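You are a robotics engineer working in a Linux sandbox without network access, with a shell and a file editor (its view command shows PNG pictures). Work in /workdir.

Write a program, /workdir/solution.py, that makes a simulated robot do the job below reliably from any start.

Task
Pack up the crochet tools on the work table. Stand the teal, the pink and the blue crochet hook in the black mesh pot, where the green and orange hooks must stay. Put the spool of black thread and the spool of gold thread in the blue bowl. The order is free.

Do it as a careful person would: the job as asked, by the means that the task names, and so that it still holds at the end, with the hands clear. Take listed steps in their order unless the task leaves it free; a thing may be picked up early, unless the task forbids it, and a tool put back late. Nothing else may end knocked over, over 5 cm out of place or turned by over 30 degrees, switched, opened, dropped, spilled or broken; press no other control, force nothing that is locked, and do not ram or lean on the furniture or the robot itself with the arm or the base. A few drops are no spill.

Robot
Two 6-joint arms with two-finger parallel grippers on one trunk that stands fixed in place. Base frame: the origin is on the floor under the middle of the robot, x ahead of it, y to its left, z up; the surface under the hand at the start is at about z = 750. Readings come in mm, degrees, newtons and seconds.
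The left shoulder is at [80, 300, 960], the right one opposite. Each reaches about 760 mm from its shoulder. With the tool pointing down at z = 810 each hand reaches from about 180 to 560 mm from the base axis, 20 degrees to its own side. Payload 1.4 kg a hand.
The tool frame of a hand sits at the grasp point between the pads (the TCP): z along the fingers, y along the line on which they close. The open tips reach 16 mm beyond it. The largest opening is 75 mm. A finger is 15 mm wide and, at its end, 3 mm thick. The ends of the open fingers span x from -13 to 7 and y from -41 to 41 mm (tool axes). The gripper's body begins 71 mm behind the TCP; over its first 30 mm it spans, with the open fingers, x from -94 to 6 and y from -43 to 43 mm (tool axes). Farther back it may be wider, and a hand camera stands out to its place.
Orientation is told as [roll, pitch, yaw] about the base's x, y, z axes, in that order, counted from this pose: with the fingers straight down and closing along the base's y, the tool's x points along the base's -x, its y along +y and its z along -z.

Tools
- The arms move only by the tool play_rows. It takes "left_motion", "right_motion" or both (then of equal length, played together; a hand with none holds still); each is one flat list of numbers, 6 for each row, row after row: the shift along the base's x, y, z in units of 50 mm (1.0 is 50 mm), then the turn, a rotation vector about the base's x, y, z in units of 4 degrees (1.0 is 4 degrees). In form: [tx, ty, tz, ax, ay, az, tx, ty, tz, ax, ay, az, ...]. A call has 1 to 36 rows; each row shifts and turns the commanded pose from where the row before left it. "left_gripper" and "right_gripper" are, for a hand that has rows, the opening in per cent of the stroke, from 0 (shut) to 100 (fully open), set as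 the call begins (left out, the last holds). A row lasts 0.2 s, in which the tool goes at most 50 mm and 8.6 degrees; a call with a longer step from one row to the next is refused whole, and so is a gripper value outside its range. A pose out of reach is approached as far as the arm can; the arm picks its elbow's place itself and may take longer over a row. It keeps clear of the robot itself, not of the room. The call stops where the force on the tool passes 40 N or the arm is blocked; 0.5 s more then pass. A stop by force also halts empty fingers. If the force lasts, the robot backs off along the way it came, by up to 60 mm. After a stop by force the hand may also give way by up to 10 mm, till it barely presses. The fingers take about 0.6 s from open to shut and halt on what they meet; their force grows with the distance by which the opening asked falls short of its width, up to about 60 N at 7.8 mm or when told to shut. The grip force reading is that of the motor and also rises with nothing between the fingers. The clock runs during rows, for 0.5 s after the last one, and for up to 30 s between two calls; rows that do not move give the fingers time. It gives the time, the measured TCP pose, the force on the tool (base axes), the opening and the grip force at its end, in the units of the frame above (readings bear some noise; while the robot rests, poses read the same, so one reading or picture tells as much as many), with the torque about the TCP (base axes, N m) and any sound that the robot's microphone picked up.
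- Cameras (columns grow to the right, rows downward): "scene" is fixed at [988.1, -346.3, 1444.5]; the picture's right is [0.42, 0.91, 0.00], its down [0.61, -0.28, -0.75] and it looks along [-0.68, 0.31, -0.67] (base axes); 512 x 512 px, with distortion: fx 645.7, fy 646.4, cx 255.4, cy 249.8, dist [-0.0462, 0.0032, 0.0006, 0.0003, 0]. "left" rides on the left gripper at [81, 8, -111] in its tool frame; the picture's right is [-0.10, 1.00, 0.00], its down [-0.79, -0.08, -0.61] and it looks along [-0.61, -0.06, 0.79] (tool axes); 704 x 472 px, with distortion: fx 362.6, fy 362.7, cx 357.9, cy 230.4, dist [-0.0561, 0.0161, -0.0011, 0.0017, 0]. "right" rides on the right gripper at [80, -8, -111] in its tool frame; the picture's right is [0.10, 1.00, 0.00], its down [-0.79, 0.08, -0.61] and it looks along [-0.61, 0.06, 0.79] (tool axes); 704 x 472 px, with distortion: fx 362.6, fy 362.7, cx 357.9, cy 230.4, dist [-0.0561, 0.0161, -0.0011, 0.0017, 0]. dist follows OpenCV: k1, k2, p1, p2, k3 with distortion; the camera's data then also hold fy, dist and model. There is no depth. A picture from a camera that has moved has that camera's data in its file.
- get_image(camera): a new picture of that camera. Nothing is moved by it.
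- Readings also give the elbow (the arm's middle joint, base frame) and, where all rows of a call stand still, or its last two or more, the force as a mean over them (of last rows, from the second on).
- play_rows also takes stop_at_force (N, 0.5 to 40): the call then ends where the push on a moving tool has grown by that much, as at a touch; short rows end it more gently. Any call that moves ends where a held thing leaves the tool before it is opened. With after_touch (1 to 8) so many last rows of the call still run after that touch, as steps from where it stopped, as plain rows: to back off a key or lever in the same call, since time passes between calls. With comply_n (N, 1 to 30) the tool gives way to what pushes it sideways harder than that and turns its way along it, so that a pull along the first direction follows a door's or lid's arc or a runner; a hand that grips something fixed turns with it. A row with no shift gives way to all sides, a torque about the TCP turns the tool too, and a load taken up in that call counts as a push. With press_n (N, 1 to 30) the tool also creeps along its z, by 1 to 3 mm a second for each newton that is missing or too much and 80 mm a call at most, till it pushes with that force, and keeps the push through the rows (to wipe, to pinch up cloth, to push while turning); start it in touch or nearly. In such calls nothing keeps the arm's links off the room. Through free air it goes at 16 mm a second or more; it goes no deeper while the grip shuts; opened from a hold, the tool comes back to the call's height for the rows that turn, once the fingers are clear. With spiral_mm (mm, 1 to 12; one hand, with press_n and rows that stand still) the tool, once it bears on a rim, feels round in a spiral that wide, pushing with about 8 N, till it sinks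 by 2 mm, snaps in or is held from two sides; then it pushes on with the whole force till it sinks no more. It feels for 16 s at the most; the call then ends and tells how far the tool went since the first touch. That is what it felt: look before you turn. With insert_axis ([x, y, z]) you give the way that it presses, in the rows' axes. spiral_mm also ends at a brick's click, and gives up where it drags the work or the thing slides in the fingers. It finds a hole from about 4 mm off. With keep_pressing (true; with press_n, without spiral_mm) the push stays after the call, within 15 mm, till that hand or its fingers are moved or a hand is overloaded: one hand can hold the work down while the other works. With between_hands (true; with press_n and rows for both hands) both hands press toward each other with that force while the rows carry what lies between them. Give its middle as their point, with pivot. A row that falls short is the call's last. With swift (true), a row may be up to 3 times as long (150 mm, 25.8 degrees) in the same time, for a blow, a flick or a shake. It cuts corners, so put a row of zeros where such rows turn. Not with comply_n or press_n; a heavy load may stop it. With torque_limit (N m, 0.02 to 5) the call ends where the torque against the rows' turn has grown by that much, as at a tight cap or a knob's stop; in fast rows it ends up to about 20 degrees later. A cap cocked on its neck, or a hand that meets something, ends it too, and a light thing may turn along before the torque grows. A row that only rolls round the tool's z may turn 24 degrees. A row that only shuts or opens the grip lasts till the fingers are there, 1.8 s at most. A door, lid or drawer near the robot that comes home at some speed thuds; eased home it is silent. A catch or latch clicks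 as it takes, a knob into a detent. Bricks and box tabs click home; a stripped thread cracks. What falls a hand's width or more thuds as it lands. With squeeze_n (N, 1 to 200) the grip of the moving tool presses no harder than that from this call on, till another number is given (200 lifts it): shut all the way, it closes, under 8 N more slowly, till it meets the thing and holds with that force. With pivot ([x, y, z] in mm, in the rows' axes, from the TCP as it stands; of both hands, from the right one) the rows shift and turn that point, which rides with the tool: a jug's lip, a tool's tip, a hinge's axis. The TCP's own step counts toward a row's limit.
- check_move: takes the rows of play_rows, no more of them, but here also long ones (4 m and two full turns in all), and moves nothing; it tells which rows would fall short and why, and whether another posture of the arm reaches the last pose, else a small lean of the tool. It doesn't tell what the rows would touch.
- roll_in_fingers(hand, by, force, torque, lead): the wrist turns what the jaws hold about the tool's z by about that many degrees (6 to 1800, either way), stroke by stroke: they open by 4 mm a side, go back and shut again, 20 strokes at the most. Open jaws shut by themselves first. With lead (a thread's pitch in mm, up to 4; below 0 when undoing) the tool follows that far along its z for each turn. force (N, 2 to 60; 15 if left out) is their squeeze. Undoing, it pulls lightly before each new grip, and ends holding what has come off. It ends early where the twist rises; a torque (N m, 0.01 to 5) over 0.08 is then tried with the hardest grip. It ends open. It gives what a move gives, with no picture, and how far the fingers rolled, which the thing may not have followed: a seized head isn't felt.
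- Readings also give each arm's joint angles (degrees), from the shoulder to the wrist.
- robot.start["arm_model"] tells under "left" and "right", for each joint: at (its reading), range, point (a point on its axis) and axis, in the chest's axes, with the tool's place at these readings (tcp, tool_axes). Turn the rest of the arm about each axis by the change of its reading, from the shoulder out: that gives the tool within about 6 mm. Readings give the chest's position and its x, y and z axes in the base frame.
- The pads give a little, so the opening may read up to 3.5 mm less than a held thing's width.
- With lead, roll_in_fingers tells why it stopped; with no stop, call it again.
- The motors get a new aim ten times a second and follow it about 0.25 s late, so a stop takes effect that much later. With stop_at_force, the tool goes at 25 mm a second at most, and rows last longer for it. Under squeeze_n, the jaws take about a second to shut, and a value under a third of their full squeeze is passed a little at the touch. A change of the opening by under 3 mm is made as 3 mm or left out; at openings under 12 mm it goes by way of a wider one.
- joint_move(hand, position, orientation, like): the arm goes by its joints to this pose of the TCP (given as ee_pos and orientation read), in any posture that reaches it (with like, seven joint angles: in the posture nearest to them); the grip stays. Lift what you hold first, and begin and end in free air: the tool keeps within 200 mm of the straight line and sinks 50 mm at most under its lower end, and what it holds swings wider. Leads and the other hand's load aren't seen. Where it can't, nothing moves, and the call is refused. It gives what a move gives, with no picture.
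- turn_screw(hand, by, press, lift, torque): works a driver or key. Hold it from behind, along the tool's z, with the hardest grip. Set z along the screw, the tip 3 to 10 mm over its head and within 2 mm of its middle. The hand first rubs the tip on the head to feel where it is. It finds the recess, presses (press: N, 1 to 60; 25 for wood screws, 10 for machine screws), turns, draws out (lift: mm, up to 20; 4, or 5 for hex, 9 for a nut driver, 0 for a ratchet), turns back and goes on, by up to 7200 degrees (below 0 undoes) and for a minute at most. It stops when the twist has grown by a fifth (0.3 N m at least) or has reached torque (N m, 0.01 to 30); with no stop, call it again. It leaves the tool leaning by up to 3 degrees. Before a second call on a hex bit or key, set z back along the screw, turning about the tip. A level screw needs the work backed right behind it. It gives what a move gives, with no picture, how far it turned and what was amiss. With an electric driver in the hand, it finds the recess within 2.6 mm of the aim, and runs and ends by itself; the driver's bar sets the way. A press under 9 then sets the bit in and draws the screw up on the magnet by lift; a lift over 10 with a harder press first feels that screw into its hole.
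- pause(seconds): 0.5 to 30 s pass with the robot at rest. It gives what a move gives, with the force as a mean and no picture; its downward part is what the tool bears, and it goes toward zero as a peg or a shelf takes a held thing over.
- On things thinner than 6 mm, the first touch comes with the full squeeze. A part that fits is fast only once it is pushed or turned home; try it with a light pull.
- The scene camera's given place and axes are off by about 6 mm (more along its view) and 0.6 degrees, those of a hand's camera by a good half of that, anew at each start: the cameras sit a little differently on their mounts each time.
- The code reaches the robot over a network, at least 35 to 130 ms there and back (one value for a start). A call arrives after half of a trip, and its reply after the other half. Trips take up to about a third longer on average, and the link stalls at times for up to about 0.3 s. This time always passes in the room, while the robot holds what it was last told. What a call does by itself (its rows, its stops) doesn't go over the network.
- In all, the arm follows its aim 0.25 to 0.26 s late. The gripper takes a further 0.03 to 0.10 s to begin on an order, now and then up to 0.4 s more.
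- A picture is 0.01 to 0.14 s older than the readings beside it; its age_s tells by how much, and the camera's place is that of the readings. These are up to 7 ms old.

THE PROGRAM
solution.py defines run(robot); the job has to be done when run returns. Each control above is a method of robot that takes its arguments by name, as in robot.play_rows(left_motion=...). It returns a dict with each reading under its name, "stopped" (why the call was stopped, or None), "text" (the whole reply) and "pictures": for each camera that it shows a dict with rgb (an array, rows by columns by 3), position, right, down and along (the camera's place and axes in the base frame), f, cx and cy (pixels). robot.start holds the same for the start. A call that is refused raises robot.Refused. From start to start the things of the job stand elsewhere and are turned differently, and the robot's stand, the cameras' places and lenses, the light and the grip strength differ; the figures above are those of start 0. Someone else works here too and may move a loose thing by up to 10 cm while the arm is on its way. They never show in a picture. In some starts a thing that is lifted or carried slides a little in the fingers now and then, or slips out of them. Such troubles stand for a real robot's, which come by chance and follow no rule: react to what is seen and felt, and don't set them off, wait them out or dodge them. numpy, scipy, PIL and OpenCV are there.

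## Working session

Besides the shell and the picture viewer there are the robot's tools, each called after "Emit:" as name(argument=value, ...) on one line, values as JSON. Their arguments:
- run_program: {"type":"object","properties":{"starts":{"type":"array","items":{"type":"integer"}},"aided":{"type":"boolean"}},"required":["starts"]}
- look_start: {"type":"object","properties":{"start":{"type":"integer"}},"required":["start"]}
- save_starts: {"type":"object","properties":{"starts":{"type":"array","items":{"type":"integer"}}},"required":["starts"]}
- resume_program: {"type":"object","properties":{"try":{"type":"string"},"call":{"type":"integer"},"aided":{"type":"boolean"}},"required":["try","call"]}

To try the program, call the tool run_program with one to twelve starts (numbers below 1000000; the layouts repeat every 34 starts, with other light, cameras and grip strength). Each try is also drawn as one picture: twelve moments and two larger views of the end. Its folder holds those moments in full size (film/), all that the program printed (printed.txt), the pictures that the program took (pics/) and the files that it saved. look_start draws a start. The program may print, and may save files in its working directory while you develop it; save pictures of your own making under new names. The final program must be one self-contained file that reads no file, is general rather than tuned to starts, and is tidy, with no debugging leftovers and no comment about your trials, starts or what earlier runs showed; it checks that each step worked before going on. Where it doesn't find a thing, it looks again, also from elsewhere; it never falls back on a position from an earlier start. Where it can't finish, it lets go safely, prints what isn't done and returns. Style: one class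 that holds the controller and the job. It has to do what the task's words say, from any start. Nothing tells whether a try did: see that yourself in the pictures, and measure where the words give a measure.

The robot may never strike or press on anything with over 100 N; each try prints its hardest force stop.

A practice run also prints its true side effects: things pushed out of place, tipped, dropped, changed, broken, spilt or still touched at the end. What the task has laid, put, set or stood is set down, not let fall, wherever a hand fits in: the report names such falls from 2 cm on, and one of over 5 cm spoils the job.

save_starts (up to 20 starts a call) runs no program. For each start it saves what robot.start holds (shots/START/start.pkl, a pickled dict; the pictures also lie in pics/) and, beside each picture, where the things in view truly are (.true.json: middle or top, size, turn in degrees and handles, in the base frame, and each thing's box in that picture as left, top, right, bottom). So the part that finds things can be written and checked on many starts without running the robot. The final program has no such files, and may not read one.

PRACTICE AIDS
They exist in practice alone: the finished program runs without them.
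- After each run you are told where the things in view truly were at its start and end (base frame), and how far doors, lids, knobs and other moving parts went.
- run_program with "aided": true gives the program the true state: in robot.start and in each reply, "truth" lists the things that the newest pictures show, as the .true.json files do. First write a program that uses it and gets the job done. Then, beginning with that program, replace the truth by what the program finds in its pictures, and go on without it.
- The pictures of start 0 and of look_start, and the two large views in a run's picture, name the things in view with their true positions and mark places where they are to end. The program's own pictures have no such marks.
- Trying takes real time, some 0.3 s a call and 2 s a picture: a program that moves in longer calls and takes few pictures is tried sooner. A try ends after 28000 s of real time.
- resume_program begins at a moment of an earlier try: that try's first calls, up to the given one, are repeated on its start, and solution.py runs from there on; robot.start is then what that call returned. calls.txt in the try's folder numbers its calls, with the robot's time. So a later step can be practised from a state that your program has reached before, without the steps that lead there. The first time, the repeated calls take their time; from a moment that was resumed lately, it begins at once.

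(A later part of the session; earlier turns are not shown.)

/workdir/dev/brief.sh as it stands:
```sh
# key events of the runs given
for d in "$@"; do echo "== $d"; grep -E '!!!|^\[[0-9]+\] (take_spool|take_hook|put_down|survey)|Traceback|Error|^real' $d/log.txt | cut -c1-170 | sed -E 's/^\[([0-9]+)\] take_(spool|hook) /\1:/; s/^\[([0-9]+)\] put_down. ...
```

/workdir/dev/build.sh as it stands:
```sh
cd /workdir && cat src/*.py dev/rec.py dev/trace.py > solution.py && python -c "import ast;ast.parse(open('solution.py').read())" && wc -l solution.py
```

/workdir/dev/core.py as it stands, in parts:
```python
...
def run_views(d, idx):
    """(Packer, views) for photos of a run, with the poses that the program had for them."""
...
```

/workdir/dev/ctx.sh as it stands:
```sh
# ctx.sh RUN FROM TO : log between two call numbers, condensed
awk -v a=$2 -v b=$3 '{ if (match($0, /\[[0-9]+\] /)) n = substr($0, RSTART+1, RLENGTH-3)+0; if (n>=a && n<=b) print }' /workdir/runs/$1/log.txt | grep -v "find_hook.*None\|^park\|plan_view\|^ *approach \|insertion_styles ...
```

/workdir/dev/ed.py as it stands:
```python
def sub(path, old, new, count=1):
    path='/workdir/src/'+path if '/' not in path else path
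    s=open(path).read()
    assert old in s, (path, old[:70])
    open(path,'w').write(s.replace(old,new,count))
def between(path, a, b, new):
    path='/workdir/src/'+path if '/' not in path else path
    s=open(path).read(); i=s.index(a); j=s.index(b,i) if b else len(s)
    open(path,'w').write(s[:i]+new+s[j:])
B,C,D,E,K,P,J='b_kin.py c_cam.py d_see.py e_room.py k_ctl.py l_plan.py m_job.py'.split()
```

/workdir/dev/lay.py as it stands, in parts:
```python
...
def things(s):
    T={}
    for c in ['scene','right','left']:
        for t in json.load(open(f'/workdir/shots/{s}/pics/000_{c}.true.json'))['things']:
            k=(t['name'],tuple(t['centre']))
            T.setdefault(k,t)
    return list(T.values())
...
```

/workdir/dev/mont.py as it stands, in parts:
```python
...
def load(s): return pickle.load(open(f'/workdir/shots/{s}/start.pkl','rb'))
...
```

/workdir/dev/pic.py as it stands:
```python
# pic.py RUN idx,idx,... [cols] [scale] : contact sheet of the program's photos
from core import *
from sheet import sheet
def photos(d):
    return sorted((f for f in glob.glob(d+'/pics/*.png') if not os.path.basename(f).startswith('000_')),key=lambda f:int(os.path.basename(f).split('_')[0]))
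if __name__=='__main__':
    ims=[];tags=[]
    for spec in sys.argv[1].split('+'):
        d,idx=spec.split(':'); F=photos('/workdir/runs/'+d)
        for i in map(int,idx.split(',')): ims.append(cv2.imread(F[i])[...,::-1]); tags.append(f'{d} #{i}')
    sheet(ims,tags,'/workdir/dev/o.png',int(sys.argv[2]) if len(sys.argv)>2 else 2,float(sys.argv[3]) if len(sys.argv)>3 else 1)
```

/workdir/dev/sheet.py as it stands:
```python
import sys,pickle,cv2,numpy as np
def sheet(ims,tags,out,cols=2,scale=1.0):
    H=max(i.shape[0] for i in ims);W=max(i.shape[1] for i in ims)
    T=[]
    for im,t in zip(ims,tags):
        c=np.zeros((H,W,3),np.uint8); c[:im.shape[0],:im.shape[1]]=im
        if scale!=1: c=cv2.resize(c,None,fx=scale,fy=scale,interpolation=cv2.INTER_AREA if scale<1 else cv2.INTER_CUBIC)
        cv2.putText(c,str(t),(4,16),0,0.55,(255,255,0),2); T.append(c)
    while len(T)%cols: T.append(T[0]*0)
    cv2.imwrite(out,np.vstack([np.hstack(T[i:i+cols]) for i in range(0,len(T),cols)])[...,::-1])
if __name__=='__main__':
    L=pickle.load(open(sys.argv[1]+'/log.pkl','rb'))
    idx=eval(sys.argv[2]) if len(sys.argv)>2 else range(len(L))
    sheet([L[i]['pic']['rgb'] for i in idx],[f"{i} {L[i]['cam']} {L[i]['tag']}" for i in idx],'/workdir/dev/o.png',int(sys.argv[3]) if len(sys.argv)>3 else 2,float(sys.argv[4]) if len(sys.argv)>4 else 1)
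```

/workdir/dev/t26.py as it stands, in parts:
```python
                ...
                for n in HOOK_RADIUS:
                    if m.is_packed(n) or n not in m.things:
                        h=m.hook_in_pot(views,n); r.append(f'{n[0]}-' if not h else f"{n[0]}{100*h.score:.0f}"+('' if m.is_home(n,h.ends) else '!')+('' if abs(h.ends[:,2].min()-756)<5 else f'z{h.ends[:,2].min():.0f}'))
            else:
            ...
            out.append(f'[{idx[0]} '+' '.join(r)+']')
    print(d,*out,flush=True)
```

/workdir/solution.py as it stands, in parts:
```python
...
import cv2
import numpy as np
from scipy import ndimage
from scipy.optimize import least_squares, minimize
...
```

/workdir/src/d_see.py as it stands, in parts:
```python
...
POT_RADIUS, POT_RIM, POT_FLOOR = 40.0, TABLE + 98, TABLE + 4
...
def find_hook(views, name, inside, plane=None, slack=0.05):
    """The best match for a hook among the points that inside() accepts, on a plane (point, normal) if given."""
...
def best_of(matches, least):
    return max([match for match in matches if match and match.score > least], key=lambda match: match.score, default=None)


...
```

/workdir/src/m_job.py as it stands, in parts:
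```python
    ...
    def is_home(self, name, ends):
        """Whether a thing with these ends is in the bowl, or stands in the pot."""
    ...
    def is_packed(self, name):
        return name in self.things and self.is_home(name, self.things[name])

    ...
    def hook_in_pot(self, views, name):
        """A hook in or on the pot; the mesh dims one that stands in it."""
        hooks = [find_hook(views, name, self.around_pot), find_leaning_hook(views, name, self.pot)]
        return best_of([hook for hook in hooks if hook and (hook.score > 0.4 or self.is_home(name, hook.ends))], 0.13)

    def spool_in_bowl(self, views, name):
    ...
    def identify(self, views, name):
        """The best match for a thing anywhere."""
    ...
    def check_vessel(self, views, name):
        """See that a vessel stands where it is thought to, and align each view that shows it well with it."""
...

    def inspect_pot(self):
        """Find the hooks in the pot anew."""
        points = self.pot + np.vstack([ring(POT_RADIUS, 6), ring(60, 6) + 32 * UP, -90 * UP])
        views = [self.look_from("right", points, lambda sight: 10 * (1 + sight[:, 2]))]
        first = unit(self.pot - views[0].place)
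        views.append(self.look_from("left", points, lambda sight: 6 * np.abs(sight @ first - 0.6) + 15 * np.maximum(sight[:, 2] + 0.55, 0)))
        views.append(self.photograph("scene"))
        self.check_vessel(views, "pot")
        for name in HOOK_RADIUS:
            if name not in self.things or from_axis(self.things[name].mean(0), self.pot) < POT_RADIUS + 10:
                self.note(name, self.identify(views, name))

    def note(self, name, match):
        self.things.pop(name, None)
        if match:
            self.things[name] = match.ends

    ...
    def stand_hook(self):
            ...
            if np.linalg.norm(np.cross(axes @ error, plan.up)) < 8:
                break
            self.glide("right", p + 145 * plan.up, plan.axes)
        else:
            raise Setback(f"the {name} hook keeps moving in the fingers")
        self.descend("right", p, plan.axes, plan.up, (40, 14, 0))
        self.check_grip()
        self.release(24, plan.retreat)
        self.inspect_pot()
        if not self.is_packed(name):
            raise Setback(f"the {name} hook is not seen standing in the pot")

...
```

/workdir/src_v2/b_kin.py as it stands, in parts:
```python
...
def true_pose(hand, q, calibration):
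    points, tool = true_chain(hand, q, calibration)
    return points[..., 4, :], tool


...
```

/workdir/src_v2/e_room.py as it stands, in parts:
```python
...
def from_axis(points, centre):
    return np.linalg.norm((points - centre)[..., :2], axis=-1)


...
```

```bash
cd /workdir/dev && python - <<'E'
s=open('t26.py').read()
s=s.replace("if m.is_packed(n) or n not in m.things:\n                        h=m.hook_in_pot(views,n)","if n not in m.things or from_axis(m.things[n].mean(0),m.pot)<50:\n                        h=m.identify(views,n)")
s=s.replace("    print(d,*out","""        mm=re.search(r'find_hook (\\w+) 2.50 -> <ends=(\\[.*?\\]) score=([\\d.]+) share=([\\d.]+)',l)
        if mm:
            idx=[int(x) for x in re.findall(r'photo #(\\d+)','\\n'.join(L[max(k-5,0):k]))][-2:]
            name=mm.group(1); e=np.array(eval(mm.group(2))).reshape(2,3); m,views=run_views(d,idx)
            try: m.check_vessel(views,'pot')
            except Setback as x: out.append(f'({idx[0]} {x})'); continue
            p,axes=true_pose('right',views[0].arms['right'][0],m.calibration['right'])
            h=find_hook(views,name,lambda points: np.linalg.norm(points - p, axis=-1) < 160, (p, axes[:, 1]), 2.5)
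            tip=lambda e:e[e[:,2].argmin()]
            out.append(f'({name[0]}{100*float(mm.group(3))/float(mm.group(4)):.0f}>{100*h.score/h.share:.0f} d{np.linalg.norm(tip(h.ends)-tip(e)):.0f} L{np.linalg.norm(tip(h.ends)-p):.0f})' if h else '(none)')
    print(d,*out""")
open('t26.py','w').write(s)
E
nproc; ls ../runs | grep "^02[2-4]_" | xargs -P 4 -n 1 python t26.py 2>&1 | cut -c1-900
```

```text
2
022_start11
022_start10
022_start14
022_start18
022_start17
022_start21
022_start13 [19 B48/0] [25 G36/0 B28/0] (t90>95 d1 L131) (t94>95 d0 L132) [33 t78 g75 o83] (p96>96 d0 L138) (p95>95 d0 L135) [57 t77 p82 g52 o56] (b75>85 d0 L141) (b89>89 d0 L139) [66 t67 p87 b80 g45 o56] [69 G35/0 B28/0] [71 t70 p87 b82 g49 o56]
022_start22 [19 B51/0] [25 G62/0 B47/0] (t65>89 d0 L132) (t90>94 d1 L132) [33 t77 g74 o85] (p55>78 d1 L139) (p78>82 d1 L139) [41 t76 p82 g47 o74] (b39>79 d2 L142) (b61>81 d0 L141) [49 t72 p60 b59 g46 o62] [52 G53/0 B46/0] [54 t72 p61 b58 g46 o61]
022_start5
022_start19 [19 B46/0] (t95>96 d0 L132) (t93>94 d0 L130) [61 t82 g81 o87] (p82>86 d1 L140) (p84>86 d1 L142) (p91>91 d1 L140) [71 t66 p87 g54 o73] (b91>91 d0 L135) (b87>86 d1 L137) [80 t61 p85 b73 g49 o69] [87 G49/0 B38/0] [89 G32/0 B79/32] [91 t62 p83 b67 g43 o67]
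022_start2 [19 B49/0] [25 G40/0 B68/88] (t79>80 d1 L133) (t96>96 d0 L133) (t87>88 d0 L134) [35 t85 g79 o81] (p90>90 d1 L142) (p94>94 d1 L137) [43 t74 p86 g45 o63] (b95>95 d0 L137) (b92>92 d0 L138) [67 t72 p66 b54 g47 o61] [70 G39/0 B43/0] [72 t72 p65 b58 g62 o71]
022_start23 [19 B47/0] [25 G82/0 B46/0] (t76>97 d1 L133) (t91>96 d1 L133) [33 t77 g53 o89] (p75>87 d0 L136) (p82>89 d0 L136) [42 t62 p92 g45 o84] (b84>93 d0 L138) (b95>96 d0 L139) [51 t61 p91 b63 g41 o82] [54 G57/0 B46/0] [56 t60 p91 b62 g41 o84]
023_start10 [19 B45/0] [25 G47/0 B31/0] (t73>88 d2 L137) (t86>91 d1 L131) [33 t70 g58 o86] (p80>81 d1 L141) (p84>84 d1 L142) [41 t71 p86 g67 o83] (b73>86 d1 L144) (b84>85 d1 L141) [49 t57 p51!z780 b78 g62 o76] [52 G48/0 B37/0] [54 t56 p47 b78 g61 o76]
023_start11 [19 B47/0] [25 G36/0 B40/0] (t96>96 d0 L136) (t91>91 d0 L133) [33 t67 g84 o88] (p67>73 d2 L138) (p85>84 d1 L137) [57 t41 p88 g58 o58] (b70>80 d11 L134) (b69>79 d7 L134) (b82>90 d11 L133) [67 t42 p86 b75 g59 o69] [118 G37/0 B41/0] [120 t43 p86 b73 g53 o55]
023_start14 [19 B49/0] [25 G53/0 B47/0] (t87>91 d0 L133) (t95>95 d0 L131) [33 t89 g62 o84] (p82>87 d0 L140) (p94>93 d1 L139) [41 t81 p93 g66 o79] (b77>83 d2 L136) (b91>90 d3 L134) [50 t64 p80 b76 g77 o78] [53 G33/0 B46/0] [55 t62 p90 b72 g64 o76]
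023_start17 [19 B29/0] [25 G37/26 B40/0] (t98>97 d1 L137) (t99>98 d0 L136) [33 t75 g67 o75] (p88>87 d0 L137) (p95>95 d0 L137) [41 t76 p71 g65 o71] (b90>90 d0 L138) (b90>90 d1 L137) [65 t74 p65 b79 g65 o68] [68 G37/24 B63/27] [70 t64 p42 b63 g53 o49]
024_start21 [19 B57/0] [25 G54/0 B36/0] (t98>98 d1 L136) (t95>96 d0 L135) [32 t77 g55 o64] (p98>97 d1 L139) (p93>93 d0 L136) [40 t50 p74 g54 o57] (b99>99 d0 L143) (b97>97 d0 L144) (b98>98 d0 L144) [50 t38 p77 b74 g35 o53] [53 G51/0 B49/0] [55 t51 p68 b79 g56 o44]
023_start5 [19 B37/0] [25 G49/0 B39/0] (p87>90 d0 L133) (p91>91 d0 L130) [49 p76 g57 o85] (b94>97 d0 L136) (b93>93 d0 L134) [57 p62 b60 g49 o71] (t96>96 d0 L133) (t97>97 d0 L127) [65 t46 p75 b83 g36 o57] [83 G49/0 B41/0] [85 t53 p61 b59 g45 o69]
023_start18 [19 B77/0] [25 G89/40 B84/0] (t64>93 d1 L138) (t82>90 d2 L134) [33 t84 g78 o81] (p94>95 d0 L137) (p93>93 d1 L135) [41 t75 p76 g72 o68] (b71>91 d15 L135) (b82>83 d0 L137) (b69>90 d18 L136) (b79>80 d1 L140) (b81>88 d5 L143) (b76>89 d1 L139) (b86>94 d1 L139) [74 t69 p84 b82 g74 o72] [77 G89/39 B85/0] [79 t70 p84 b81 g74 o72] [97 G89/39 B79/0] [99 t69 p84 b81 g73 o72]
024_start24 [19 B34/0] [25 G41/0 B30/0] (t65>73 d1 L133) (t80>86 d0 L133) [33 t83 g77 o84] (p72>89 d1 L143) (p90>95 d1 L140) [41 t58 p80 g65 o78] (b64>89 d0 L141) (b75>87 d0 L144) (b82>85 d0 L143) [51 t62 p63 b71 g63 o74] [54 G28/0 B35/0] [56 t66 p63 b73 g62 o75]
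024_start27 [19 B59/0] [25 G66/0 B43/0] (t30>87 d64 L138) (t18>85 d0 L139) (t26>90 d1 L138) (t31>91 d65 L138) (t21>77 d1 L137) (t18>82 d1 L139) (b64>90 d0 L134) (b87>90 d0 L135) [124 b75 g57 o84] (t42>90 d1 L138) (t68>90 d1 L137) [132 t80 b76 g63 o67] (p91>91 d0 L140) (p90>90 d0 L140) (p89>89 d0 L138) [159 t79 p54 b71 g39 o78] [162 G49/0 B49/0] [164 t80 p79 b65 g50 o69]
024_start28 [19 B80/0] [25 G57/0 B53/0] (t65>82 d0 L78) (p96>98 d0 L137) (p50>98 d78 L136) [81 p90 g65 o69] (t91>92 d1 L134) (t96>96 d1 L134) [121 t68 p89 g69 o74] (b91>91 d1 L136) (b48>90 d78 L136) [129 t67! p68 b79! g67 o71] [147 G53/0 B47/0] [149 t65 p59 b73 g63 o65]
024_start26 [19 B52/0] [25 G48/0 B45/0] (t97>97 d0 L133) (t93>93 d0 L135) [32 t59 g68 o68] (p96>97 d0 L137) (p96>97 d0 L135) [41 t24 p74 g57 o67] (b86>91 d0 L133) (b89>90 d0 L131) [50 t34 p83 b81 g50 o54] [53 G41/0 B48/0] [55 t37 p80 b82 g49 o58] [73 G49/0 B61/0] [75 t36 p82 b81 g48 o53] [93 G48/0 B56/0] [95 t37 p82 b80 g51 o55]
024_start29 [19 B59/0] [25 G71/0 B74/0] (t80>86 d0 L134) (t93>94 d0 L135) [32 t70 g78 o77] (p78>89 d1 L140) (p95>96 d1 L138) [40 t55 p88 g66 o68] (b79>85 d0 L136) (b84>88 d0 L135) [48 t47 p89 b76 g58 o64] [51 G43/0 B48/0] [53 t52 p85 b74 g67 o69]
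```

```bash
cd /workdir/dev && cat > p3.py <<'E'
from ed import *
sub(J,'''        return best_of([hook for hook in hooks if hook and (hook.score > 0.4 or self.is_home(name, hook.ends))], 0.13)
''','''        standing = best_of([hook for hook in hooks if hook and self.is_home(name, hook.ends)], 0.13)
        return best_of(hooks, 0.25 + (standing.score if standing else 0.15)) or standing
''')
sub(J,'''    def inspect_pot(self):
        """Find the hooks in the pot anew."""''','''    def inspect_pot(self, new=None):
        """Find the hooks in the pot anew; a new one has to show clearly."""''')
sub(J,'''            if name not in self.things or from_axis(self.things[name].mean(0), self.pot) < POT_RADIUS + 10:
                self.note(name, self.identify(views, name))
''','''            if name == new or name not in self.things or self.is_packed(name):
                self.note(name, best_of([self.hook_in_pot(views, name)], 0.35 if name == new else 0))
''')
sub(J,'''        self.inspect_pot()
        if not self.is_packed(name):''','''        self.inspect_pot(name)
        if not self.is_packed(name):''')
E
python p3.py; sed -i 's/h=m.identify(views,n)/h=m.hook_in_pot(views,n)/' t26.py; python t26.py 024_start28 023_start10 | cut -c1-700; cd ..; sh dev/build.sh
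```

```text
024_start28 [19 B80/0] [25 G57/0 B53/0] (t65>82 d0 L78) (p96>98 d0 L137) (p50>98 d78 L136) [81 p90 g65 o69] (t91>92 d1 L134) (t96>96 d1 L134) [121 t68 p89 g69 o74] (b91>91 d1 L136) (b48>90 d78 L136) [129 t64 p68 b79 g67 o71] [147 G53/0 B47/0] [149 t65 p59 b73 g63 o65]
023_start10 [19 B45/0] [25 G47/0 B31/0] (t73>88 d2 L137) (t86>91 d1 L131) [33 t70 g58 o86] (p80>81 d1 L141) (p84>84 d1 L142) [41 t71 p86 g67 o83] (b73>86 d1 L144) (b84>85 d1 L141) [49 t57 p50 b78 g62 o76] [52 G48/0 B37/0] [54 t56 p47 b78 g61 o76]
1848 solution.py
```

Emit:
run_program(starts=[30,32,33,1,4,9])

```text
start 30: the program ran to its end; ended at 642 s after 273 calls; force stops 0; side effects: none; picture: runs/025_start30/film.png
truly, at the start (base frame, mm): crochet hook middle [570.0, 124.0, 752.0], turned 90.0 degrees; hook pot middle [670.0, -220.0, 799.0], turned 0.0 degrees; crochet hook middle [469.0, 178.0, 752.0], turned 93.0 degrees; crochet hook middle [517.0, 115.0, 753.0], turned 84.0 degrees; thread spool middle [740.0, 86.0, 778.0], turned -180.0 degrees; sorting bowl middle [566.0, -55.0, 773.0], turned -177.0 degrees; thread spool middle [644.0, 73.0, 778.0], turned 142.0 degrees; crochet hook middle [661.0, -210.0, 817.0], turned 95.0 degrees; crochet hook middle [677.0, -209.0, 817.0], turned 96.0 degrees; wool needle middle [615.0, 40.0, 751.0], turned 158.0 degrees; fringed eye patch middle [746.0, 279.0, 752.0], its own corners [[631.0, 226.0, 752.0], [828.0, 174.0, 752.0], [865.0, 316.0, 752.0], [673.0, 391.0, 752.0]], 100% lying open; yarn end middle [742.0, -212.0, 751.0]; banded yarn skein middle [712.0, -95.0, 774.0]; yarn skein middle [703.0, 9.0, 770.0]; part-used yarn skein middle [786.0, -128.0, 769.0]
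truly, at the end (base frame, mm): crochet hook middle [681.0, -230.0, 816.0], turned 89.0 degrees; hook pot middle [670.0, -220.0, 799.0], turned 0.0 degrees; crochet hook middle [663.0, -234.0, 818.0], turned 109.0 degrees; crochet hook middle [657.0, -227.0, 818.0], turned 73.0 degrees; thread spool middle [578.0, -58.0, 782.0], turned 163.0 degrees; sorting bowl middle [566.0, -55.0, 773.0], turned -177.0 degrees; thread spool middle [549.0, -47.0, 782.0], turned 132.0 degrees; crochet hook middle [668.0, -210.0, 816.0], turned 90.0 degrees; crochet hook middle [676.0, -209.0, 817.0], turned 95.0 degrees
Looking again, because the teal hook is not seen where it was.
All is packed.

start 32: the program ran to its end; ended at 486 s after 211 calls; force stops 0; side effects: none; picture: runs/025_start32/film.png
truly, at the start (base frame, mm): crochet hook middle [520.0, 124.0, 752.0], turned 90.0 degrees; hook pot middle [620.0, -220.0, 799.0], turned 0.0 degrees; crochet hook middle [412.0, -92.0, 752.0], turned -98.0 degrees; crochet hook middle [480.0, 95.0, 753.0], turned 90.0 degrees; thread spool middle [706.0, 86.0, 778.0], turned -90.0 degrees; sorting bowl middle [525.0, -69.0, 773.0], turned -43.0 degrees; thread spool middle [593.0, 138.0, 778.0], turned 94.0 degrees; crochet hook middle [611.0, -210.0, 817.0], turned 95.0 degrees; crochet hook middle [627.0, -209.0, 817.0], turned 96.0 degrees; fringed eye patch middle [696.0, 279.0, 752.0], its own corners [[581.0, 226.0, 752.0], [778.0, 174.0, 752.0], [815.0, 316.0, 752.0], [623.0, 391.0, 752.0]], 100% lying open; yarn end middle [692.0, -212.0, 751.0]; wool needle middle [565.0, 40.0, 751.0], turned 158.0 degrees; banded yarn skein middle [662.0, -95.0, 774.0]; part-used yarn skein middle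 [736.0, -128.0, 769.0]; yarn skein middle [653.0, 9.0, 770.0]
truly, at the end (base frame, mm): crochet hook middle [627.0, -234.0, 816.0], turned 70.0 degrees; hook pot middle [620.0, -220.0, 799.0], turned 0.0 degrees; crochet hook middle [616.0, -234.0, 820.0], turned 136.0 degrees; crochet hook middle [607.0, -230.0, 818.0], turned 86.0 degrees; thread spool middle [535.0, -70.0, 782.0], turned -117.0 degrees; sorting bowl middle [525.0, -69.0, 773.0], turned -43.0 degrees; thread spool middle [509.0, -59.0, 782.0], turned 86.0 degrees; crochet hook middle [615.0, -210.0, 816.0], turned 94.0 degrees; crochet hook middle [623.0, -209.0, 816.0], turned 99.0 degrees; fringed eye patch middle [696.0, 279.0, 752.0], its own corners [[581.0, 226.0, 752.0], [778.0, 174.0, 752.0], [815.0, 316.0, 752.0], [623.0, 391.0, 752.0]], 100% lying open; wool needle middle [565.0, 40.0, 751.0], turned 158.0 degrees; yarn end middle [692.0, -212.0, 751.0]
All is packed.

start 33: the program ran to its end; ended at 685 s after 291 calls; force stops 0; side effects: none; picture: runs/025_start33/film.png
truly, at the start (base frame, mm): crochet hook middle [570.0, 124.0, 752.0], turned 90.0 degrees; hook pot middle [670.0, -220.0, 799.0], turned 0.0 degrees; crochet hook middle [480.0, 102.0, 752.0], turned 99.0 degrees; crochet hook middle [554.0, 139.0, 753.0], turned 86.0 degrees; thread spool middle [709.0, 103.0, 778.0], turned 75.0 degrees; sorting bowl middle [572.0, -51.0, 773.0], turned -86.0 degrees; thread spool middle [625.0, 73.0, 778.0], turned 24.0 degrees; crochet hook middle [661.0, -210.0, 817.0], turned 95.0 degrees; crochet hook middle [677.0, -209.0, 817.0], turned 96.0 degrees; wool needle middle [615.0, 40.0, 751.0], turned 158.0 degrees; fringed eye patch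 middle [746.0, 279.0, 752.0], its own corners [[631.0, 226.0, 752.0], [828.0, 174.0, 752.0], [865.0, 316.0, 752.0], [673.0, 391.0, 752.0]], 100% lying open; yarn end middle [742.0, -212.0, 751.0]; banded yarn skein middle [712.0, -95.0, 774.0]; yarn skein middle [703.0, 9.0, 770.0]; part-used yarn skein middle [786.0, -128.0, 769.0]
truly, at the end (base frame, mm): crochet hook middle [674.0, -234.0, 816.0], turned 62.0 degrees; hook pot middle [670.0, -220.0, 799.0], turned 0.0 degrees; crochet hook middle [656.0, -229.0, 819.0], turned 86.0 degrees; crochet hook middle [682.0, -204.0, 820.0], turned -70.0 degrees; thread spool middle [580.0, -60.0, 782.0], turned 58.0 degrees; sorting bowl middle [572.0, -51.0, 773.0], turned -86.0 degrees; thread spool middle [556.0, -42.0, 782.0], turned 17.0 degrees; crochet hook middle [662.0, -210.0, 817.0], turned 94.0 degrees; crochet hook middle [672.0, -209.0, 816.0], turned 100.0 degrees
Looking again, because the blue hook is not between the fingers.
All is packed.

start 1: the program ran to its end; ended at 638 s after 270 calls; force stops 0; side effects: none; picture: runs/025_start1/film.png
truly, at the start (base frame, mm): crochet hook middle [543.0, 199.0, 752.0], turned 101.0 degrees; hook pot middle [620.0, -170.0, 799.0], turned 0.0 degrees; crochet hook middle [421.0, 90.0, 752.0], turned 110.0 degrees; crochet hook middle [480.0, 145.0, 753.0], turned 90.0 degrees; thread spool middle [718.0, 38.0, 778.0], turned -165.0 degrees; sorting bowl middle [539.0, -21.0, 773.0], turned 173.0 degrees; thread spool middle [710.0, 184.0, 778.0], turned 101.0 degrees; crochet hook middle [611.0, -160.0, 817.0], turned 95.0 degrees; crochet hook middle [627.0, -159.0, 817.0], turned 96.0 degrees; wool needle middle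 [565.0, 90.0, 751.0], turned 158.0 degrees; fringed eye patch middle [696.0, 329.0, 752.0], its own corners [[581.0, 276.0, 752.0], [778.0, 224.0, 752.0], [815.0, 366.0, 752.0], [623.0, 441.0, 752.0]], 100% lying open; yarn end middle [692.0, -162.0, 751.0]; yarn skein middle [653.0, 59.0, 770.0]; banded yarn skein middle [662.0, -45.0, 774.0]; part-used yarn skein middle [736.0, -78.0, 769.0]
truly, at the end (base frame, mm): crochet hook middle [627.0, -184.0, 816.0], turned 70.0 degrees; hook pot middle [620.0, -170.0, 799.0], turned 0.0 degrees; crochet hook middle [613.0, -181.0, 819.0], turned 108.0 degrees; crochet hook middle [608.0, -186.0, 821.0], turned 111.0 degrees; thread spool middle [552.0, -28.0, 782.0], turned -177.0 degrees; sorting bowl middle [539.0, -21.0, 773.0], turned 173.0 degrees; thread spool middle [525.0, -11.0, 782.0], turned 77.0 degrees; crochet hook middle [615.0, -160.0, 817.0], turned 92.0 degrees; crochet hook middle [624.0, -159.0, 816.0], turned 99.0 degrees; wool needle middle [565.0, 90.0, 751.0], turned 158.0 degrees; fringed eye patch middle [696.0, 329.0, 752.0], its own corners [[581.0, 276.0, 752.0], [778.0, 224.0, 752.0], [815.0, 366.0, 752.0], [623.0, 441.0, 752.0]], 100% lying open
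Looking again, because the right arm's move was cut short (stopped in row 11 (right hand): the held thing left the tool; the commanded pose is now the measured one).
All is packed.

start 4: the program ran to its end; ended at 518 s after 227 calls; force stops 0; side effects: none; picture: runs/025_start4/film.png
truly, at the start (base frame, mm): crochet hook middle [649.0, 102.0, 752.0], turned -6.0 degrees; hook pot middle [620.0, -220.0, 799.0], turned 0.0 degrees; crochet hook middle [441.0, 184.0, 752.0], turned 98.0 degrees; crochet hook middle [480.0, 95.0, 753.0], turned 90.0 degrees; thread spool middle [717.0, 6.0, 778.0], turned 147.0 degrees; sorting bowl middle [504.0, -81.0, 773.0], turned -77.0 degrees; thread spool middle [536.0, 99.0, 778.0], turned -109.0 degrees; crochet hook middle [611.0, -210.0, 817.0], turned 95.0 degrees; crochet hook middle [627.0, -209.0, 817.0], turned 96.0 degrees; fringed eye patch middle [696.0, 279.0, 752.0], its own corners [[581.0, 226.0, 752.0], [778.0, 174.0, 752.0], [815.0, 316.0, 752.0], [623.0, 391.0, 752.0]], 100% lying open; wool needle middle [565.0, 40.0, 751.0], turned 158.0 degrees; banded yarn skein middle [662.0, -95.0, 774.0]; part-used yarn skein middle [736.0, -128.0, 769.0]; yarn skein middle [653.0, 9.0, 770.0]; yarn tangle middle [760.0, -62.0, 762.0]
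truly, at the end (base frame, mm): crochet hook middle [627.0, -234.0, 816.0], turned -114.0 degrees; hook pot middle [620.0, -220.0, 799.0], turned 0.0 degrees; crochet hook middle [614.0, -231.0, 819.0], turned 111.0 degrees; crochet hook middle [607.0, -235.0, 821.0], turned 115.0 degrees; thread spool middle [516.0, -87.0, 782.0], turned 127.0 degrees; sorting bowl middle [504.0, -81.0, 773.0], turned -77.0 degrees; thread spool middle [487.0, -70.0, 782.0], turned -108.0 degrees; crochet hook middle [615.0, -210.0, 817.0], turned 92.0 degrees; crochet hook middle [624.0, -209.0, 816.0], turned 98.0 degrees; fringed eye patch middle [696.0, 279.0, 752.0], its own corners [[581.0, 226.0, 752.0], [778.0, 174.0, 752.0], [815.0, 316.0, 752.0], [623.0, 391.0, 752.0]], 100% lying open; yarn end middle [692.0, -212.0, 751.0]
All is packed.

start 9: the program ran to its end; ended at 934 s after 409 calls; force stops 0; side effects: spool black on the floor; picture: runs/025_start9/film.png
truly, at the start (base frame, mm): crochet hook middle [510.0, 104.0, 752.0], turned 85.0 degrees; hook pot middle [620.0, -220.0, 799.0], turned 0.0 degrees; crochet hook middle [424.0, -145.0, 752.0], turned -95.0 degrees; crochet hook middle [455.0, 130.0, 753.0], turned 96.0 degrees; thread spool middle [654.0, 85.0, 778.0], turned -114.0 degrees; sorting bowl middle [512.0, -50.0, 773.0], turned 91.0 degrees; thread spool middle [698.0, 138.0, 778.0], turned -70.0 degrees; crochet hook middle [611.0, -210.0, 817.0], turned 95.0 degrees; crochet hook middle [627.0, -209.0, 817.0], turned 96.0 degrees; fringed eye patch middle [696.0, 279.0, 752.0], its own corners [[581.0, 226.0, 752.0], [778.0, 174.0, 752.0], [815.0, 316.0, 752.0], [623.0, 391.0, 752.0]], 100% lying open; yarn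 end middle [692.0, -212.0, 751.0]; wool needle middle [565.0, 40.0, 751.0], turned 158.0 degrees; banded yarn skein middle [662.0, -95.0, 774.0]; part-used yarn skein middle [736.0, -128.0, 769.0]; yarn skein middle [653.0, 9.0, 770.0]; yarn tangle middle [760.0, -62.0, 762.0]
truly, at the end (base frame, mm): crochet hook middle [606.0, -231.0, 818.0], turned 97.0 degrees; hook pot middle [620.0, -220.0, 799.0], turned 0.0 degrees; crochet hook middle [627.0, -233.0, 817.0], turned -108.0 degrees; crochet hook middle [614.0, -235.0, 823.0], turned 126.0 degrees; thread spool middle [647.0, -125.0, 10.0], turned -158.0 degrees; sorting bowl middle [512.0, -50.0, 773.0], turned 91.0 degrees; thread spool middle [522.0, -62.0, 782.0], turned -94.0 degrees; crochet hook middle [612.0, -210.0, 817.0], turned 95.0 degrees; crochet hook middle [623.0, -209.0, 816.0], turned 99.0 degrees; fringed eye patch middle [696.0, 279.0, 752.0], its own corners [[581.0, 226.0, 752.0], [778.0, 174.0, 752.0], [815.0, 316.0, 752.0], [623.0, 391.0, 752.0]], 100% lying open; wool needle middle [565.0, 40.0, 751.0], turned 158.0 degrees
Looking again, because the black spool is not seen in the bowl.
Looking again, because the right arm's move was cut short (stopped in row 9 (right hand): the held thing left the tool; the commanded pose is now the measured one).
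Looking again, because the pink hook is not seen where it was.
Looking again, because not yet in its place: the black spool.
Looking again, because not yet in its place: the black spool.
Not done, or not seen in its place: the black spool.
```

```bash
cd /workdir && sh dev/brief.sh runs/025_start9; sh dev/ctx.sh 025_start9 35 60
```

```text
== runs/025_start9
0:SURVEY 35:black !!! [63] place_spool: the black spool is not seen in the bowl 66:SURVEY 97:gold 122:teal !!! [133] play: the right arm's move was cut short (stopped in row 9 (right hand): the held thing left the tool; the commanded pose is now the measured one) 139:SURVEY 171:black 171:teal 175:pink !!! [178] approach: the pink hook is not seen where it was 181:SURVEY 212:pink 247:blue 281:teal 284:teal 335:SURVEY 378:SURVEY 409:black real 1470.356039762497 cpu 603.592550982 
[35] take_spool black
 plan_spool_pick left black -> <left p[647.4,99.9,798.3] hd-22 pit40 yt0 c0.9 opening=46.00>
 plan_spool_pick right black -> <right p[646.,94.,805.5] hd14 pit64 yt0 c3.9 opening=46.00>
 plan_spool_drop left black [24.,0.,42.9,-12.,0.,0.] True -> <left p[517.8,-40.9,804.1] hd-37 pit39 yt0 c0.7 ends=[524.5,-45.9,755.7,525.3,-46.5,811.7]>
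 plan_spool_drop right black [45.3,-0.,33.5,-5.,-0.,9.] True -> <right p[516.4,-37.1,811.3] hd30 pit63 yt0 c0.6 ends=[524.5,-32.5,755.7,525.3,-32.,811.7]>
 [35] approach black <left p[647.4,99.9,798.3] hd-22 pit40 yt0 c1.2 opening=46.00>
  [36] set_opening left 60 -> at[329.4,340.3,986.] err[-0.6,0.3,1.] w60.0 g0
  [37] travel left -> at[647.4,98.2,851.4] err[0.,-1.7,3.2] w60.0 g0
  [39] settle left 3.00 2 -> at[646.5,100.2,844.2] err[-0.9,0.3,-4.] w60.0 g0
  [40] photo #15 left
  aim_at_spool black [656.,96.5,750.,656.,96.5,806.] -> <ends=[656.1,96.,750.5,656.1,96.,806.5] score=0.92>
  find_hook teal -> <ends=[817.9,378.,752.,795.3,230.7,752.] score=0.09 share=0.32>
  find_hook pink -> <ends=[813.7,115.7,752.2,825.5,-32.9,752.2] score=0.27 share=1.00>
  find_hook blue -> <ends=[803.4,277.2,753.,900.,390.7,753.] score=0.00 share=0.00>
  plan_spool_pick left black -> <left p[647.6,99.4,798.3] hd-22 pit40 yt0 c0.9 opening=46.00>
 [40] grasp black <left p[647.6,99.4,798.3] hd-22 pit40 yt0 c0.9 opening=46.00>
  [41] set_opening left 46.00 -> at[646.6,99.9,844.8] err[-0.8,-0.,-3.4] w46.0 g0
  [42] glide left [647.6,99.4,822.3] -> at[648.9,99.4,830.3] err[1.4,-0.1,8.1] w46.0 g0
  [43] glide left [647.6,99.4,810.3] -> at[647.8,99.2,810.8] err[0.3,-0.3,0.6] w46.0 g0
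  [44] glide left [647.6,99.4,798.3] -> at[648.3,99.8,797.6] err[0.8,0.3,-0.6] w46.0 g0
  [45] photo #16 left
  aim_at_spool black [656.1,96.,750.,656.1,96.,806.] -> <ends=[656.7,98.3,748.8,656.7,98.3,804.8] score=0.76>
  [46] glide left [648.2,101.8,798.3] -> at[646.8,102.5,792.7] err[-1.3,0.7,-5.5] w46.0 g0
  [49] settle left 2.00 -> at[646.2,103.1,794.7] err[-1.9,1.3,-3.5] w46.0 g0
  [50] set_opening left 0 7 -> at[646.3,102.9,794.9] err[-1.8,1.1,-3.3] w18.2 g24
  [51] glide left [647.6,99.4,868.3] -> at[648.1,99.5,864.2] err[0.6,0.,-4.] w18.2 g23
take_spool black -> True
[51] place_spool 
 plan_spool_drop left black [24.,0.,42.9,-12.,0.,0.] True -> <left p[517.8,-40.9,804.1] hd-37 pit39 yt0 c0.7 ends=[524.5,-45.9,755.7,525.3,-46.5,811.7]>
 [52] travel left -> at[519.1,-41.,871.7] err[1.3,-0.1,-2.3] w18.2 g24
 [53] photo #17 left
 [54] photo #18 scene
 fit_rim bowl [512.8,-39.2,796.] [0.5,-0.7,-0.4,-0.8,0.8,0.] -> <centre=[511.8,-39.9,795.6] score=0.80>
 fit_rim bowl [512.8,-39.2,796.] [-0.5,-0.8,-0.7,0.6,0.6,0.] -> <centre=[511.6,-39.8,796.9] score=0.82>
 [55] glide left [517.8,-40.9,828.1] -> at[516.9,-41.1,832.] err[-0.8,-0.2,3.9] w18.2 g23
 [56] glide left [517.8,-40.9,816.1] -> at[517.3,-41.3,817.6] err[-0.4,-0.4,1.5] w18.2 g23
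 [57] glide left [517.8,-40.9,804.1] -> at[517.2,-41.,804.1] err[-0.6,-0.1,0.1] w18.2 g23
 [57] release 36 [0.,0.,70.]
  [58] set_opening left 36 5 -> at[516.4,-40.2,801.1] err[-1.3,0.7,-3.] w36.1 g0
  [59] glide left [517.8,-40.9,874.] -> at[516.7,-39.9,864.9] err[-1.1,0.9,-9.1] w36.1 g0
 [59] inspect_bowl left
  [60] travel left -> at[495.5,-36.4,941.5] err[-1.3,-0.1,-5.8] w36.1 g0
```

View /workdir/runs/025_start9/film.png

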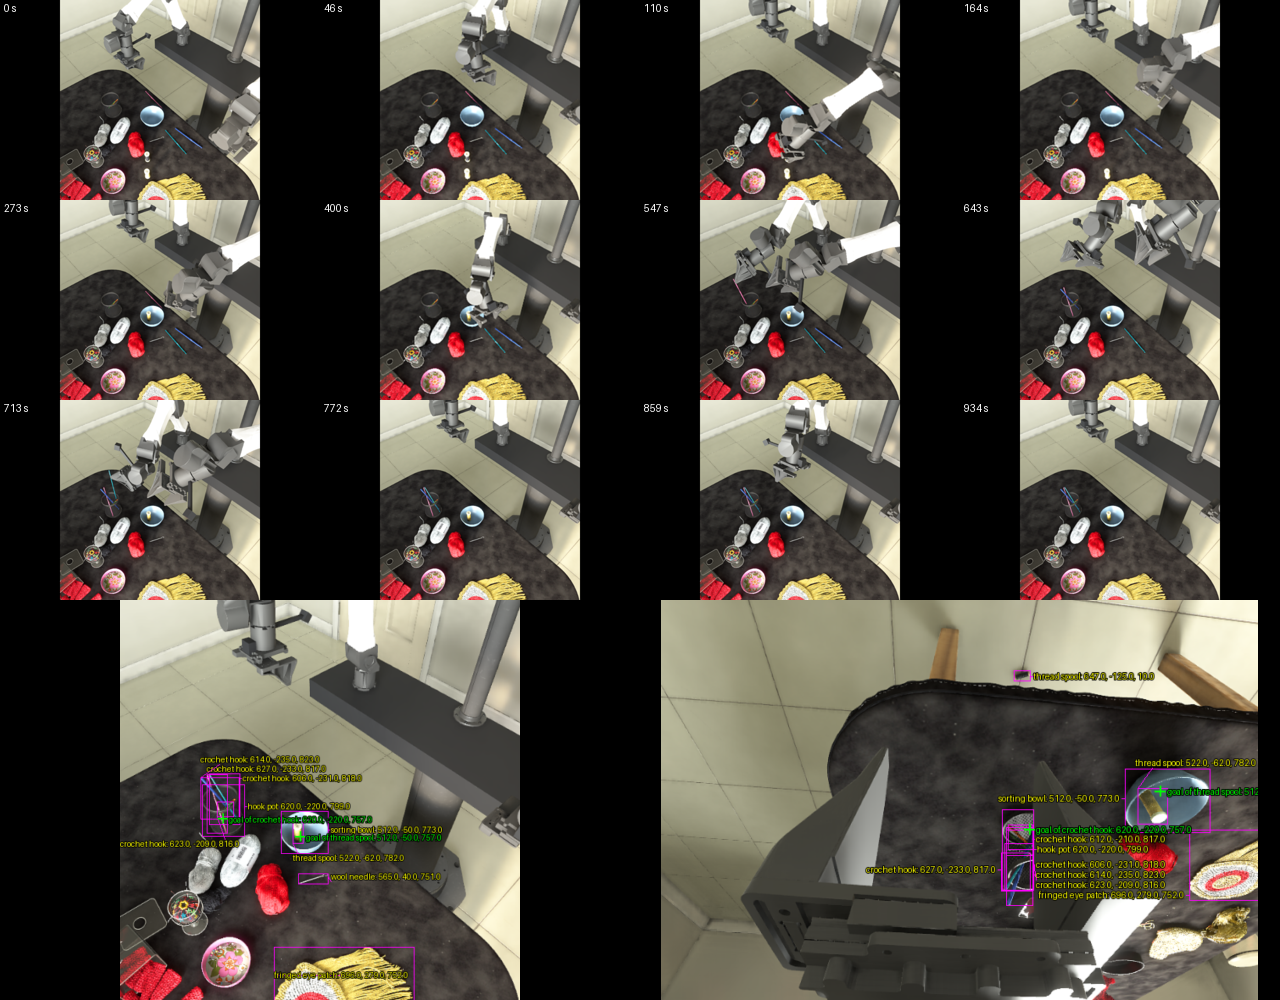

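```bash
cd /workdir/dev && python pic.py 025_start9:16,17,18,19,20,21 3 0.8; sh ctx.sh 025_start9 60 66; sed -n 56,66p ../runs/025_start9/calls.txt | cut -c1-200
```

```text
  [60] travel left -> at[495.5,-36.4,941.5] err[-1.3,-0.1,-5.8] w36.1 g0
  [61] set_opening left 75.00 -> at[495.6,-36.3,941.7] err[-1.2,-0.,-5.6] w74.9 g0
  [62] photo #19 left
  [63] photo #20 scene
  fit_rim bowl [512.8,-39.2,796.] [0.5,-0.8,-0.7,-0.6,0.5,0.] -> <centre=[512.6,-39.3,796.] score=0.81>
  fit_rim bowl [512.8,-39.2,796.] [-0.5,-0.8,-0.7,0.6,0.6,0.] -> <centre=[510.7,-39.7,797.2] score=0.86>
  find_spool black 754.00 -> <ends=[476.6,0.,763.,488.9,-48.1,788.9] score=0.00>
!!! [63] place_spool: the black spool is not seen in the bowl
[63] recover 
 [64] travel left -> at[330.4,339.1,984.5] err[0.4,-0.9,-0.5] w74.9 g0
[66] survey 
56 126.5 s play_rows
57 128.3 s play_rows
58 130.1 s play_rows
59 133.5 s play_rows
60 137.2 s play_rows
61 138.9 s play_rows
62 138.9 s get_image
63 139.1 s get_image
64 143.9 s play_rows
65 144.7 s joint_move
66 145.5 s joint_move
```

View /workdir/dev/o.png

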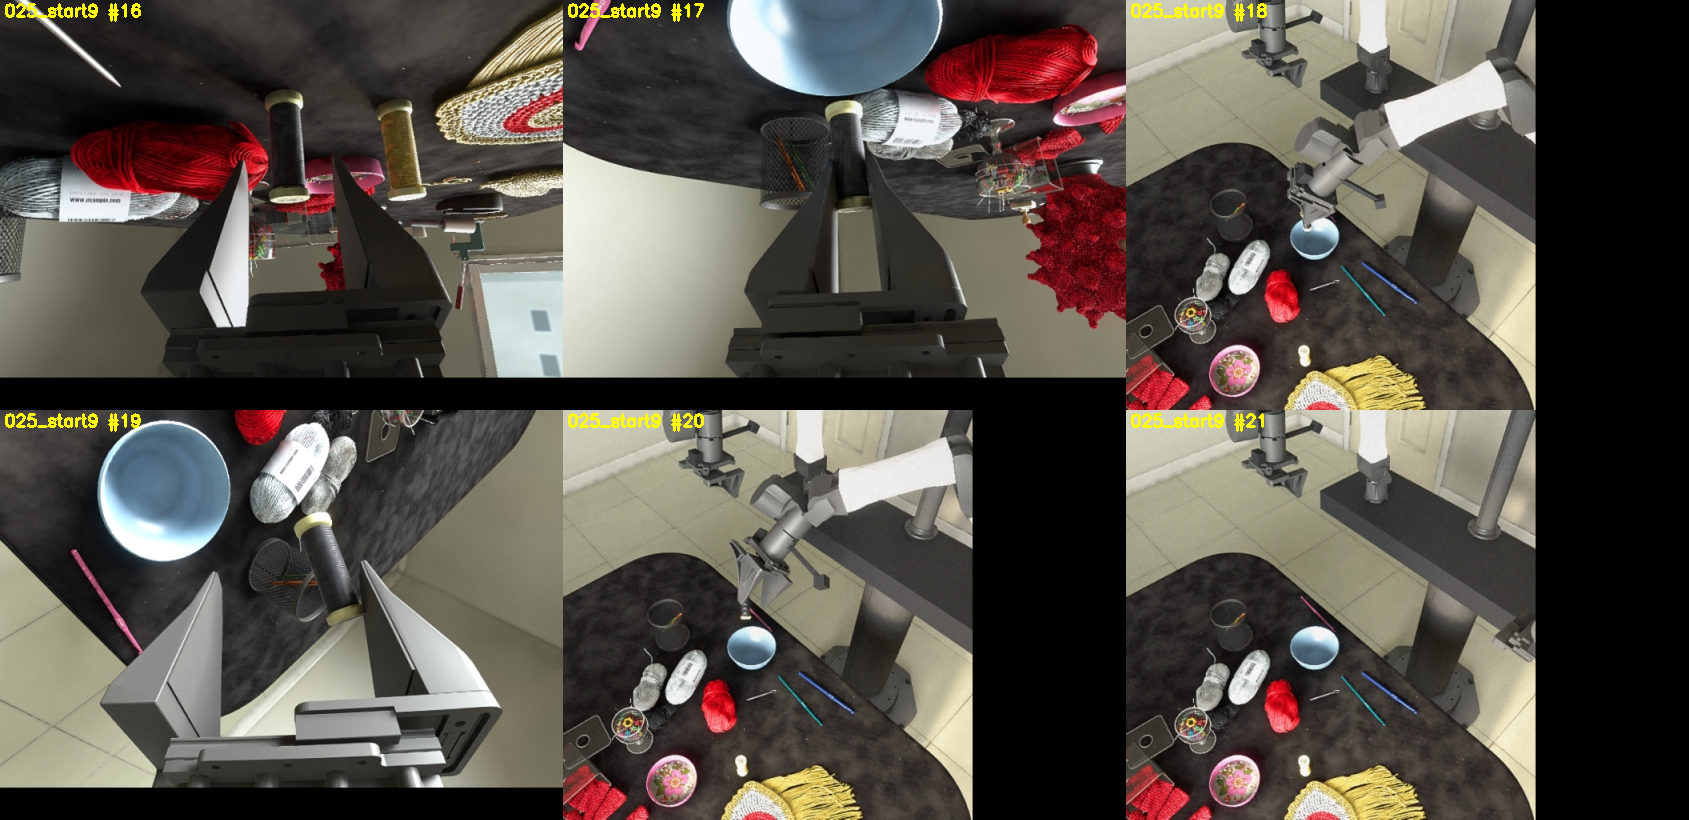

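```bash
cd /workdir/dev && cat > mkreplay.py <<'E'
# mkreplay.py RUN BODYFILE : solution.py that holds the run's recorded calls as CALLS[n] (1-based) and the body
import pickle,sys
start,calls=pickle.load(open(f'/workdir/runs/{sys.argv[1]}/rec.pkl','rb'))
lo,hi=map(int,sys.argv[3].split(':'))
C={i+1:(n,{k:([round(x,5) for x in v] if isinstance(v,list) else v) for k,v in kw.items()}) for i,(n,kw,r) in enumerate(calls) if lo<=i+1<=hi}
open('/workdir/solution.py','w').write('import numpy as np\nCALLS='+repr(C)+'''
def do(robot,i,**mod):
    n,kw=CALLS[i]; r=getattr(robot,n)(**{**kw,**mod}); return r
def show(tag,r,h='left'): print(tag,r[h+'_ee_pos'],r[h+'_gripper_width'],r[h+'_grip_force'],r.get('stopped'),r.get('sound',''))
'''+open(sys.argv[2]).read())
E
cat > x1.py <<'E'
def run(robot):
    robot.get_image(camera='left')
    show('open',do(robot,58)); robot.get_image(camera='left')
    show('up',robot.play_rows(left_motion=[0,0,0.15,0,0,0]*4)); robot.get_image(camera='left')
    show('down',robot.play_rows(left_motion=[0,0,-0.17,0,0,0]*4)); robot.get_image(camera='left')
    show('wide',robot.play_rows(left_motion=[0,0,0,0,0,0]*4,left_gripper=65.0)); robot.get_image(camera='left')
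    show('up',robot.play_rows(left_motion=[0,0,0.15,0,0,0]*6)); robot.get_image(camera='left')
E
python mkreplay.py 025_start9 x1.py 45:64; python - <<'E'
import pickle
start,calls=pickle.load(open('/workdir/runs/025_start9/rec.pkl','rb'))
for i in (49,57,58,59,60): n,kw,r=calls[i]; print(i+1,n,{k:v for k,v in kw.items() if 'motion' not in k}, r['text'][:400].replace('\n',' | '))
E
```

```text
Traceback (most recent call last):
  File "<stdin>", line 3, in <module>
KeyError: 'text'
```

Emit:
resume_program(try="025_start9", call=57)

```text
start 9: the program ran to its end; ended at 137 s after 11 calls; force stops 0; side effects: spool black is still touched; picture: runs/026_start9/film.png
truly, at the start (base frame, mm): crochet hook middle [510.0, 104.0, 752.0], turned 85.0 degrees; hook pot middle [620.0, -220.0, 799.0], turned 0.0 degrees; crochet hook middle [424.0, -145.0, 752.0], turned -95.0 degrees; crochet hook middle [455.0, 130.0, 753.0], turned 96.0 degrees; thread spool middle [654.0, 85.0, 778.0], turned -114.0 degrees; sorting bowl middle [512.0, -50.0, 773.0], turned 91.0 degrees; thread spool middle [698.0, 138.0, 778.0], turned -70.0 degrees; crochet hook middle [611.0, -210.0, 817.0], turned 95.0 degrees; crochet hook middle [627.0, -209.0, 817.0], turned 96.0 degrees; fringed eye patch middle [696.0, 279.0, 752.0], its own corners [[581.0, 226.0, 752.0], [778.0, 174.0, 752.0], [815.0, 316.0, 752.0], [623.0, 391.0, 752.0]], 100% lying open; yarn end middle [692.0, -212.0, 751.0]; wool needle middle [565.0, 40.0, 751.0], turned 158.0 degrees; banded yarn skein middle [662.0, -95.0, 774.0]; part-used yarn skein middle [736.0, -128.0, 769.0]; yarn skein middle [653.0, 9.0, 770.0]; yarn tangle middle [760.0, -62.0, 762.0]
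truly, at the end (base frame, mm): crochet hook middle [510.0, 104.0, 752.0], turned 85.0 degrees; hook pot middle [620.0, -220.0, 799.0], turned 0.0 degrees; crochet hook middle [424.0, -145.0, 752.0], turned -95.0 degrees; crochet hook middle [455.0, 130.0, 753.0], turned 96.0 degrees; thread spool middle [527.0, -45.0, 809.0], turned -126.0 degrees; sorting bowl middle [512.0, -50.0, 773.0], turned 91.0 degrees; thread spool middle [698.0, 138.0, 778.0], turned -70.0 degrees; wool needle middle [565.0, 40.0, 751.0], turned 158.0 degrees; yarn skein middle [653.0, 9.0, 770.0]; banded yarn skein middle [662.0, -95.0, 774.0]; crochet hook middle [611.0, -210.0, 817.0], turned 95.0 degrees; crochet hook middle [627.0, -209.0, 817.0], turned 96.0 degrees; part-used yarn skein middle [736.0, -128.0, 769.0]; yarn end middle [692.0, -212.0, 751.0]; yarn tangle middle [760.0, -62.0, 762.0]; pincushion middle [816.0, -47.0, 816.0], turned -140.0 degrees
open [510.4, -59.5, 814.7] 36.1 0.0 None 
up [507.0, -56.5, 826.3] 36.1 0.0 None 
down [511.4, -60.1, 813.6] 36.1 0.0 None 
wide [511.7, -59.9, 813.6] 49.0 0.0 None 
up [508.2, -56.6, 838.6] 49.0 0.1 None
```

```bash
cd /workdir/dev && cat > crops.py <<'E'
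# crops.py RUN x0,y0,x1,y1 cols scale : all the program's pictures of a run, cropped
import sys,glob,cv2,numpy as np
ims=[]
for run in sys.argv[1].split('+'):
    for f in sorted(glob.glob(f'/workdir/runs/{run}/pics/*.png')):
        if '/000_' in f: continue
        x0,y0,x1,y1=map(int,sys.argv[2].split(',')); im=cv2.imread(f)[y0:y1,x0:x1]
        im=(255*(im/255)**0.6).astype(np.uint8)
        ims.append(cv2.resize(im,None,fx=float(sys.argv[4]),fy=float(sys.argv[4]),interpolation=cv2.INTER_CUBIC))
c=int(sys.argv[3]); ims+=[0*ims[0]]*(-len(ims)%c)
cv2.imwrite('o.png',np.vstack([np.hstack(ims[i:i+c]) for i in range(0,len(ims),c)]))
E
python crops.py 026_start9 260,90,480,330 3 2
```

```text
(no output)
```

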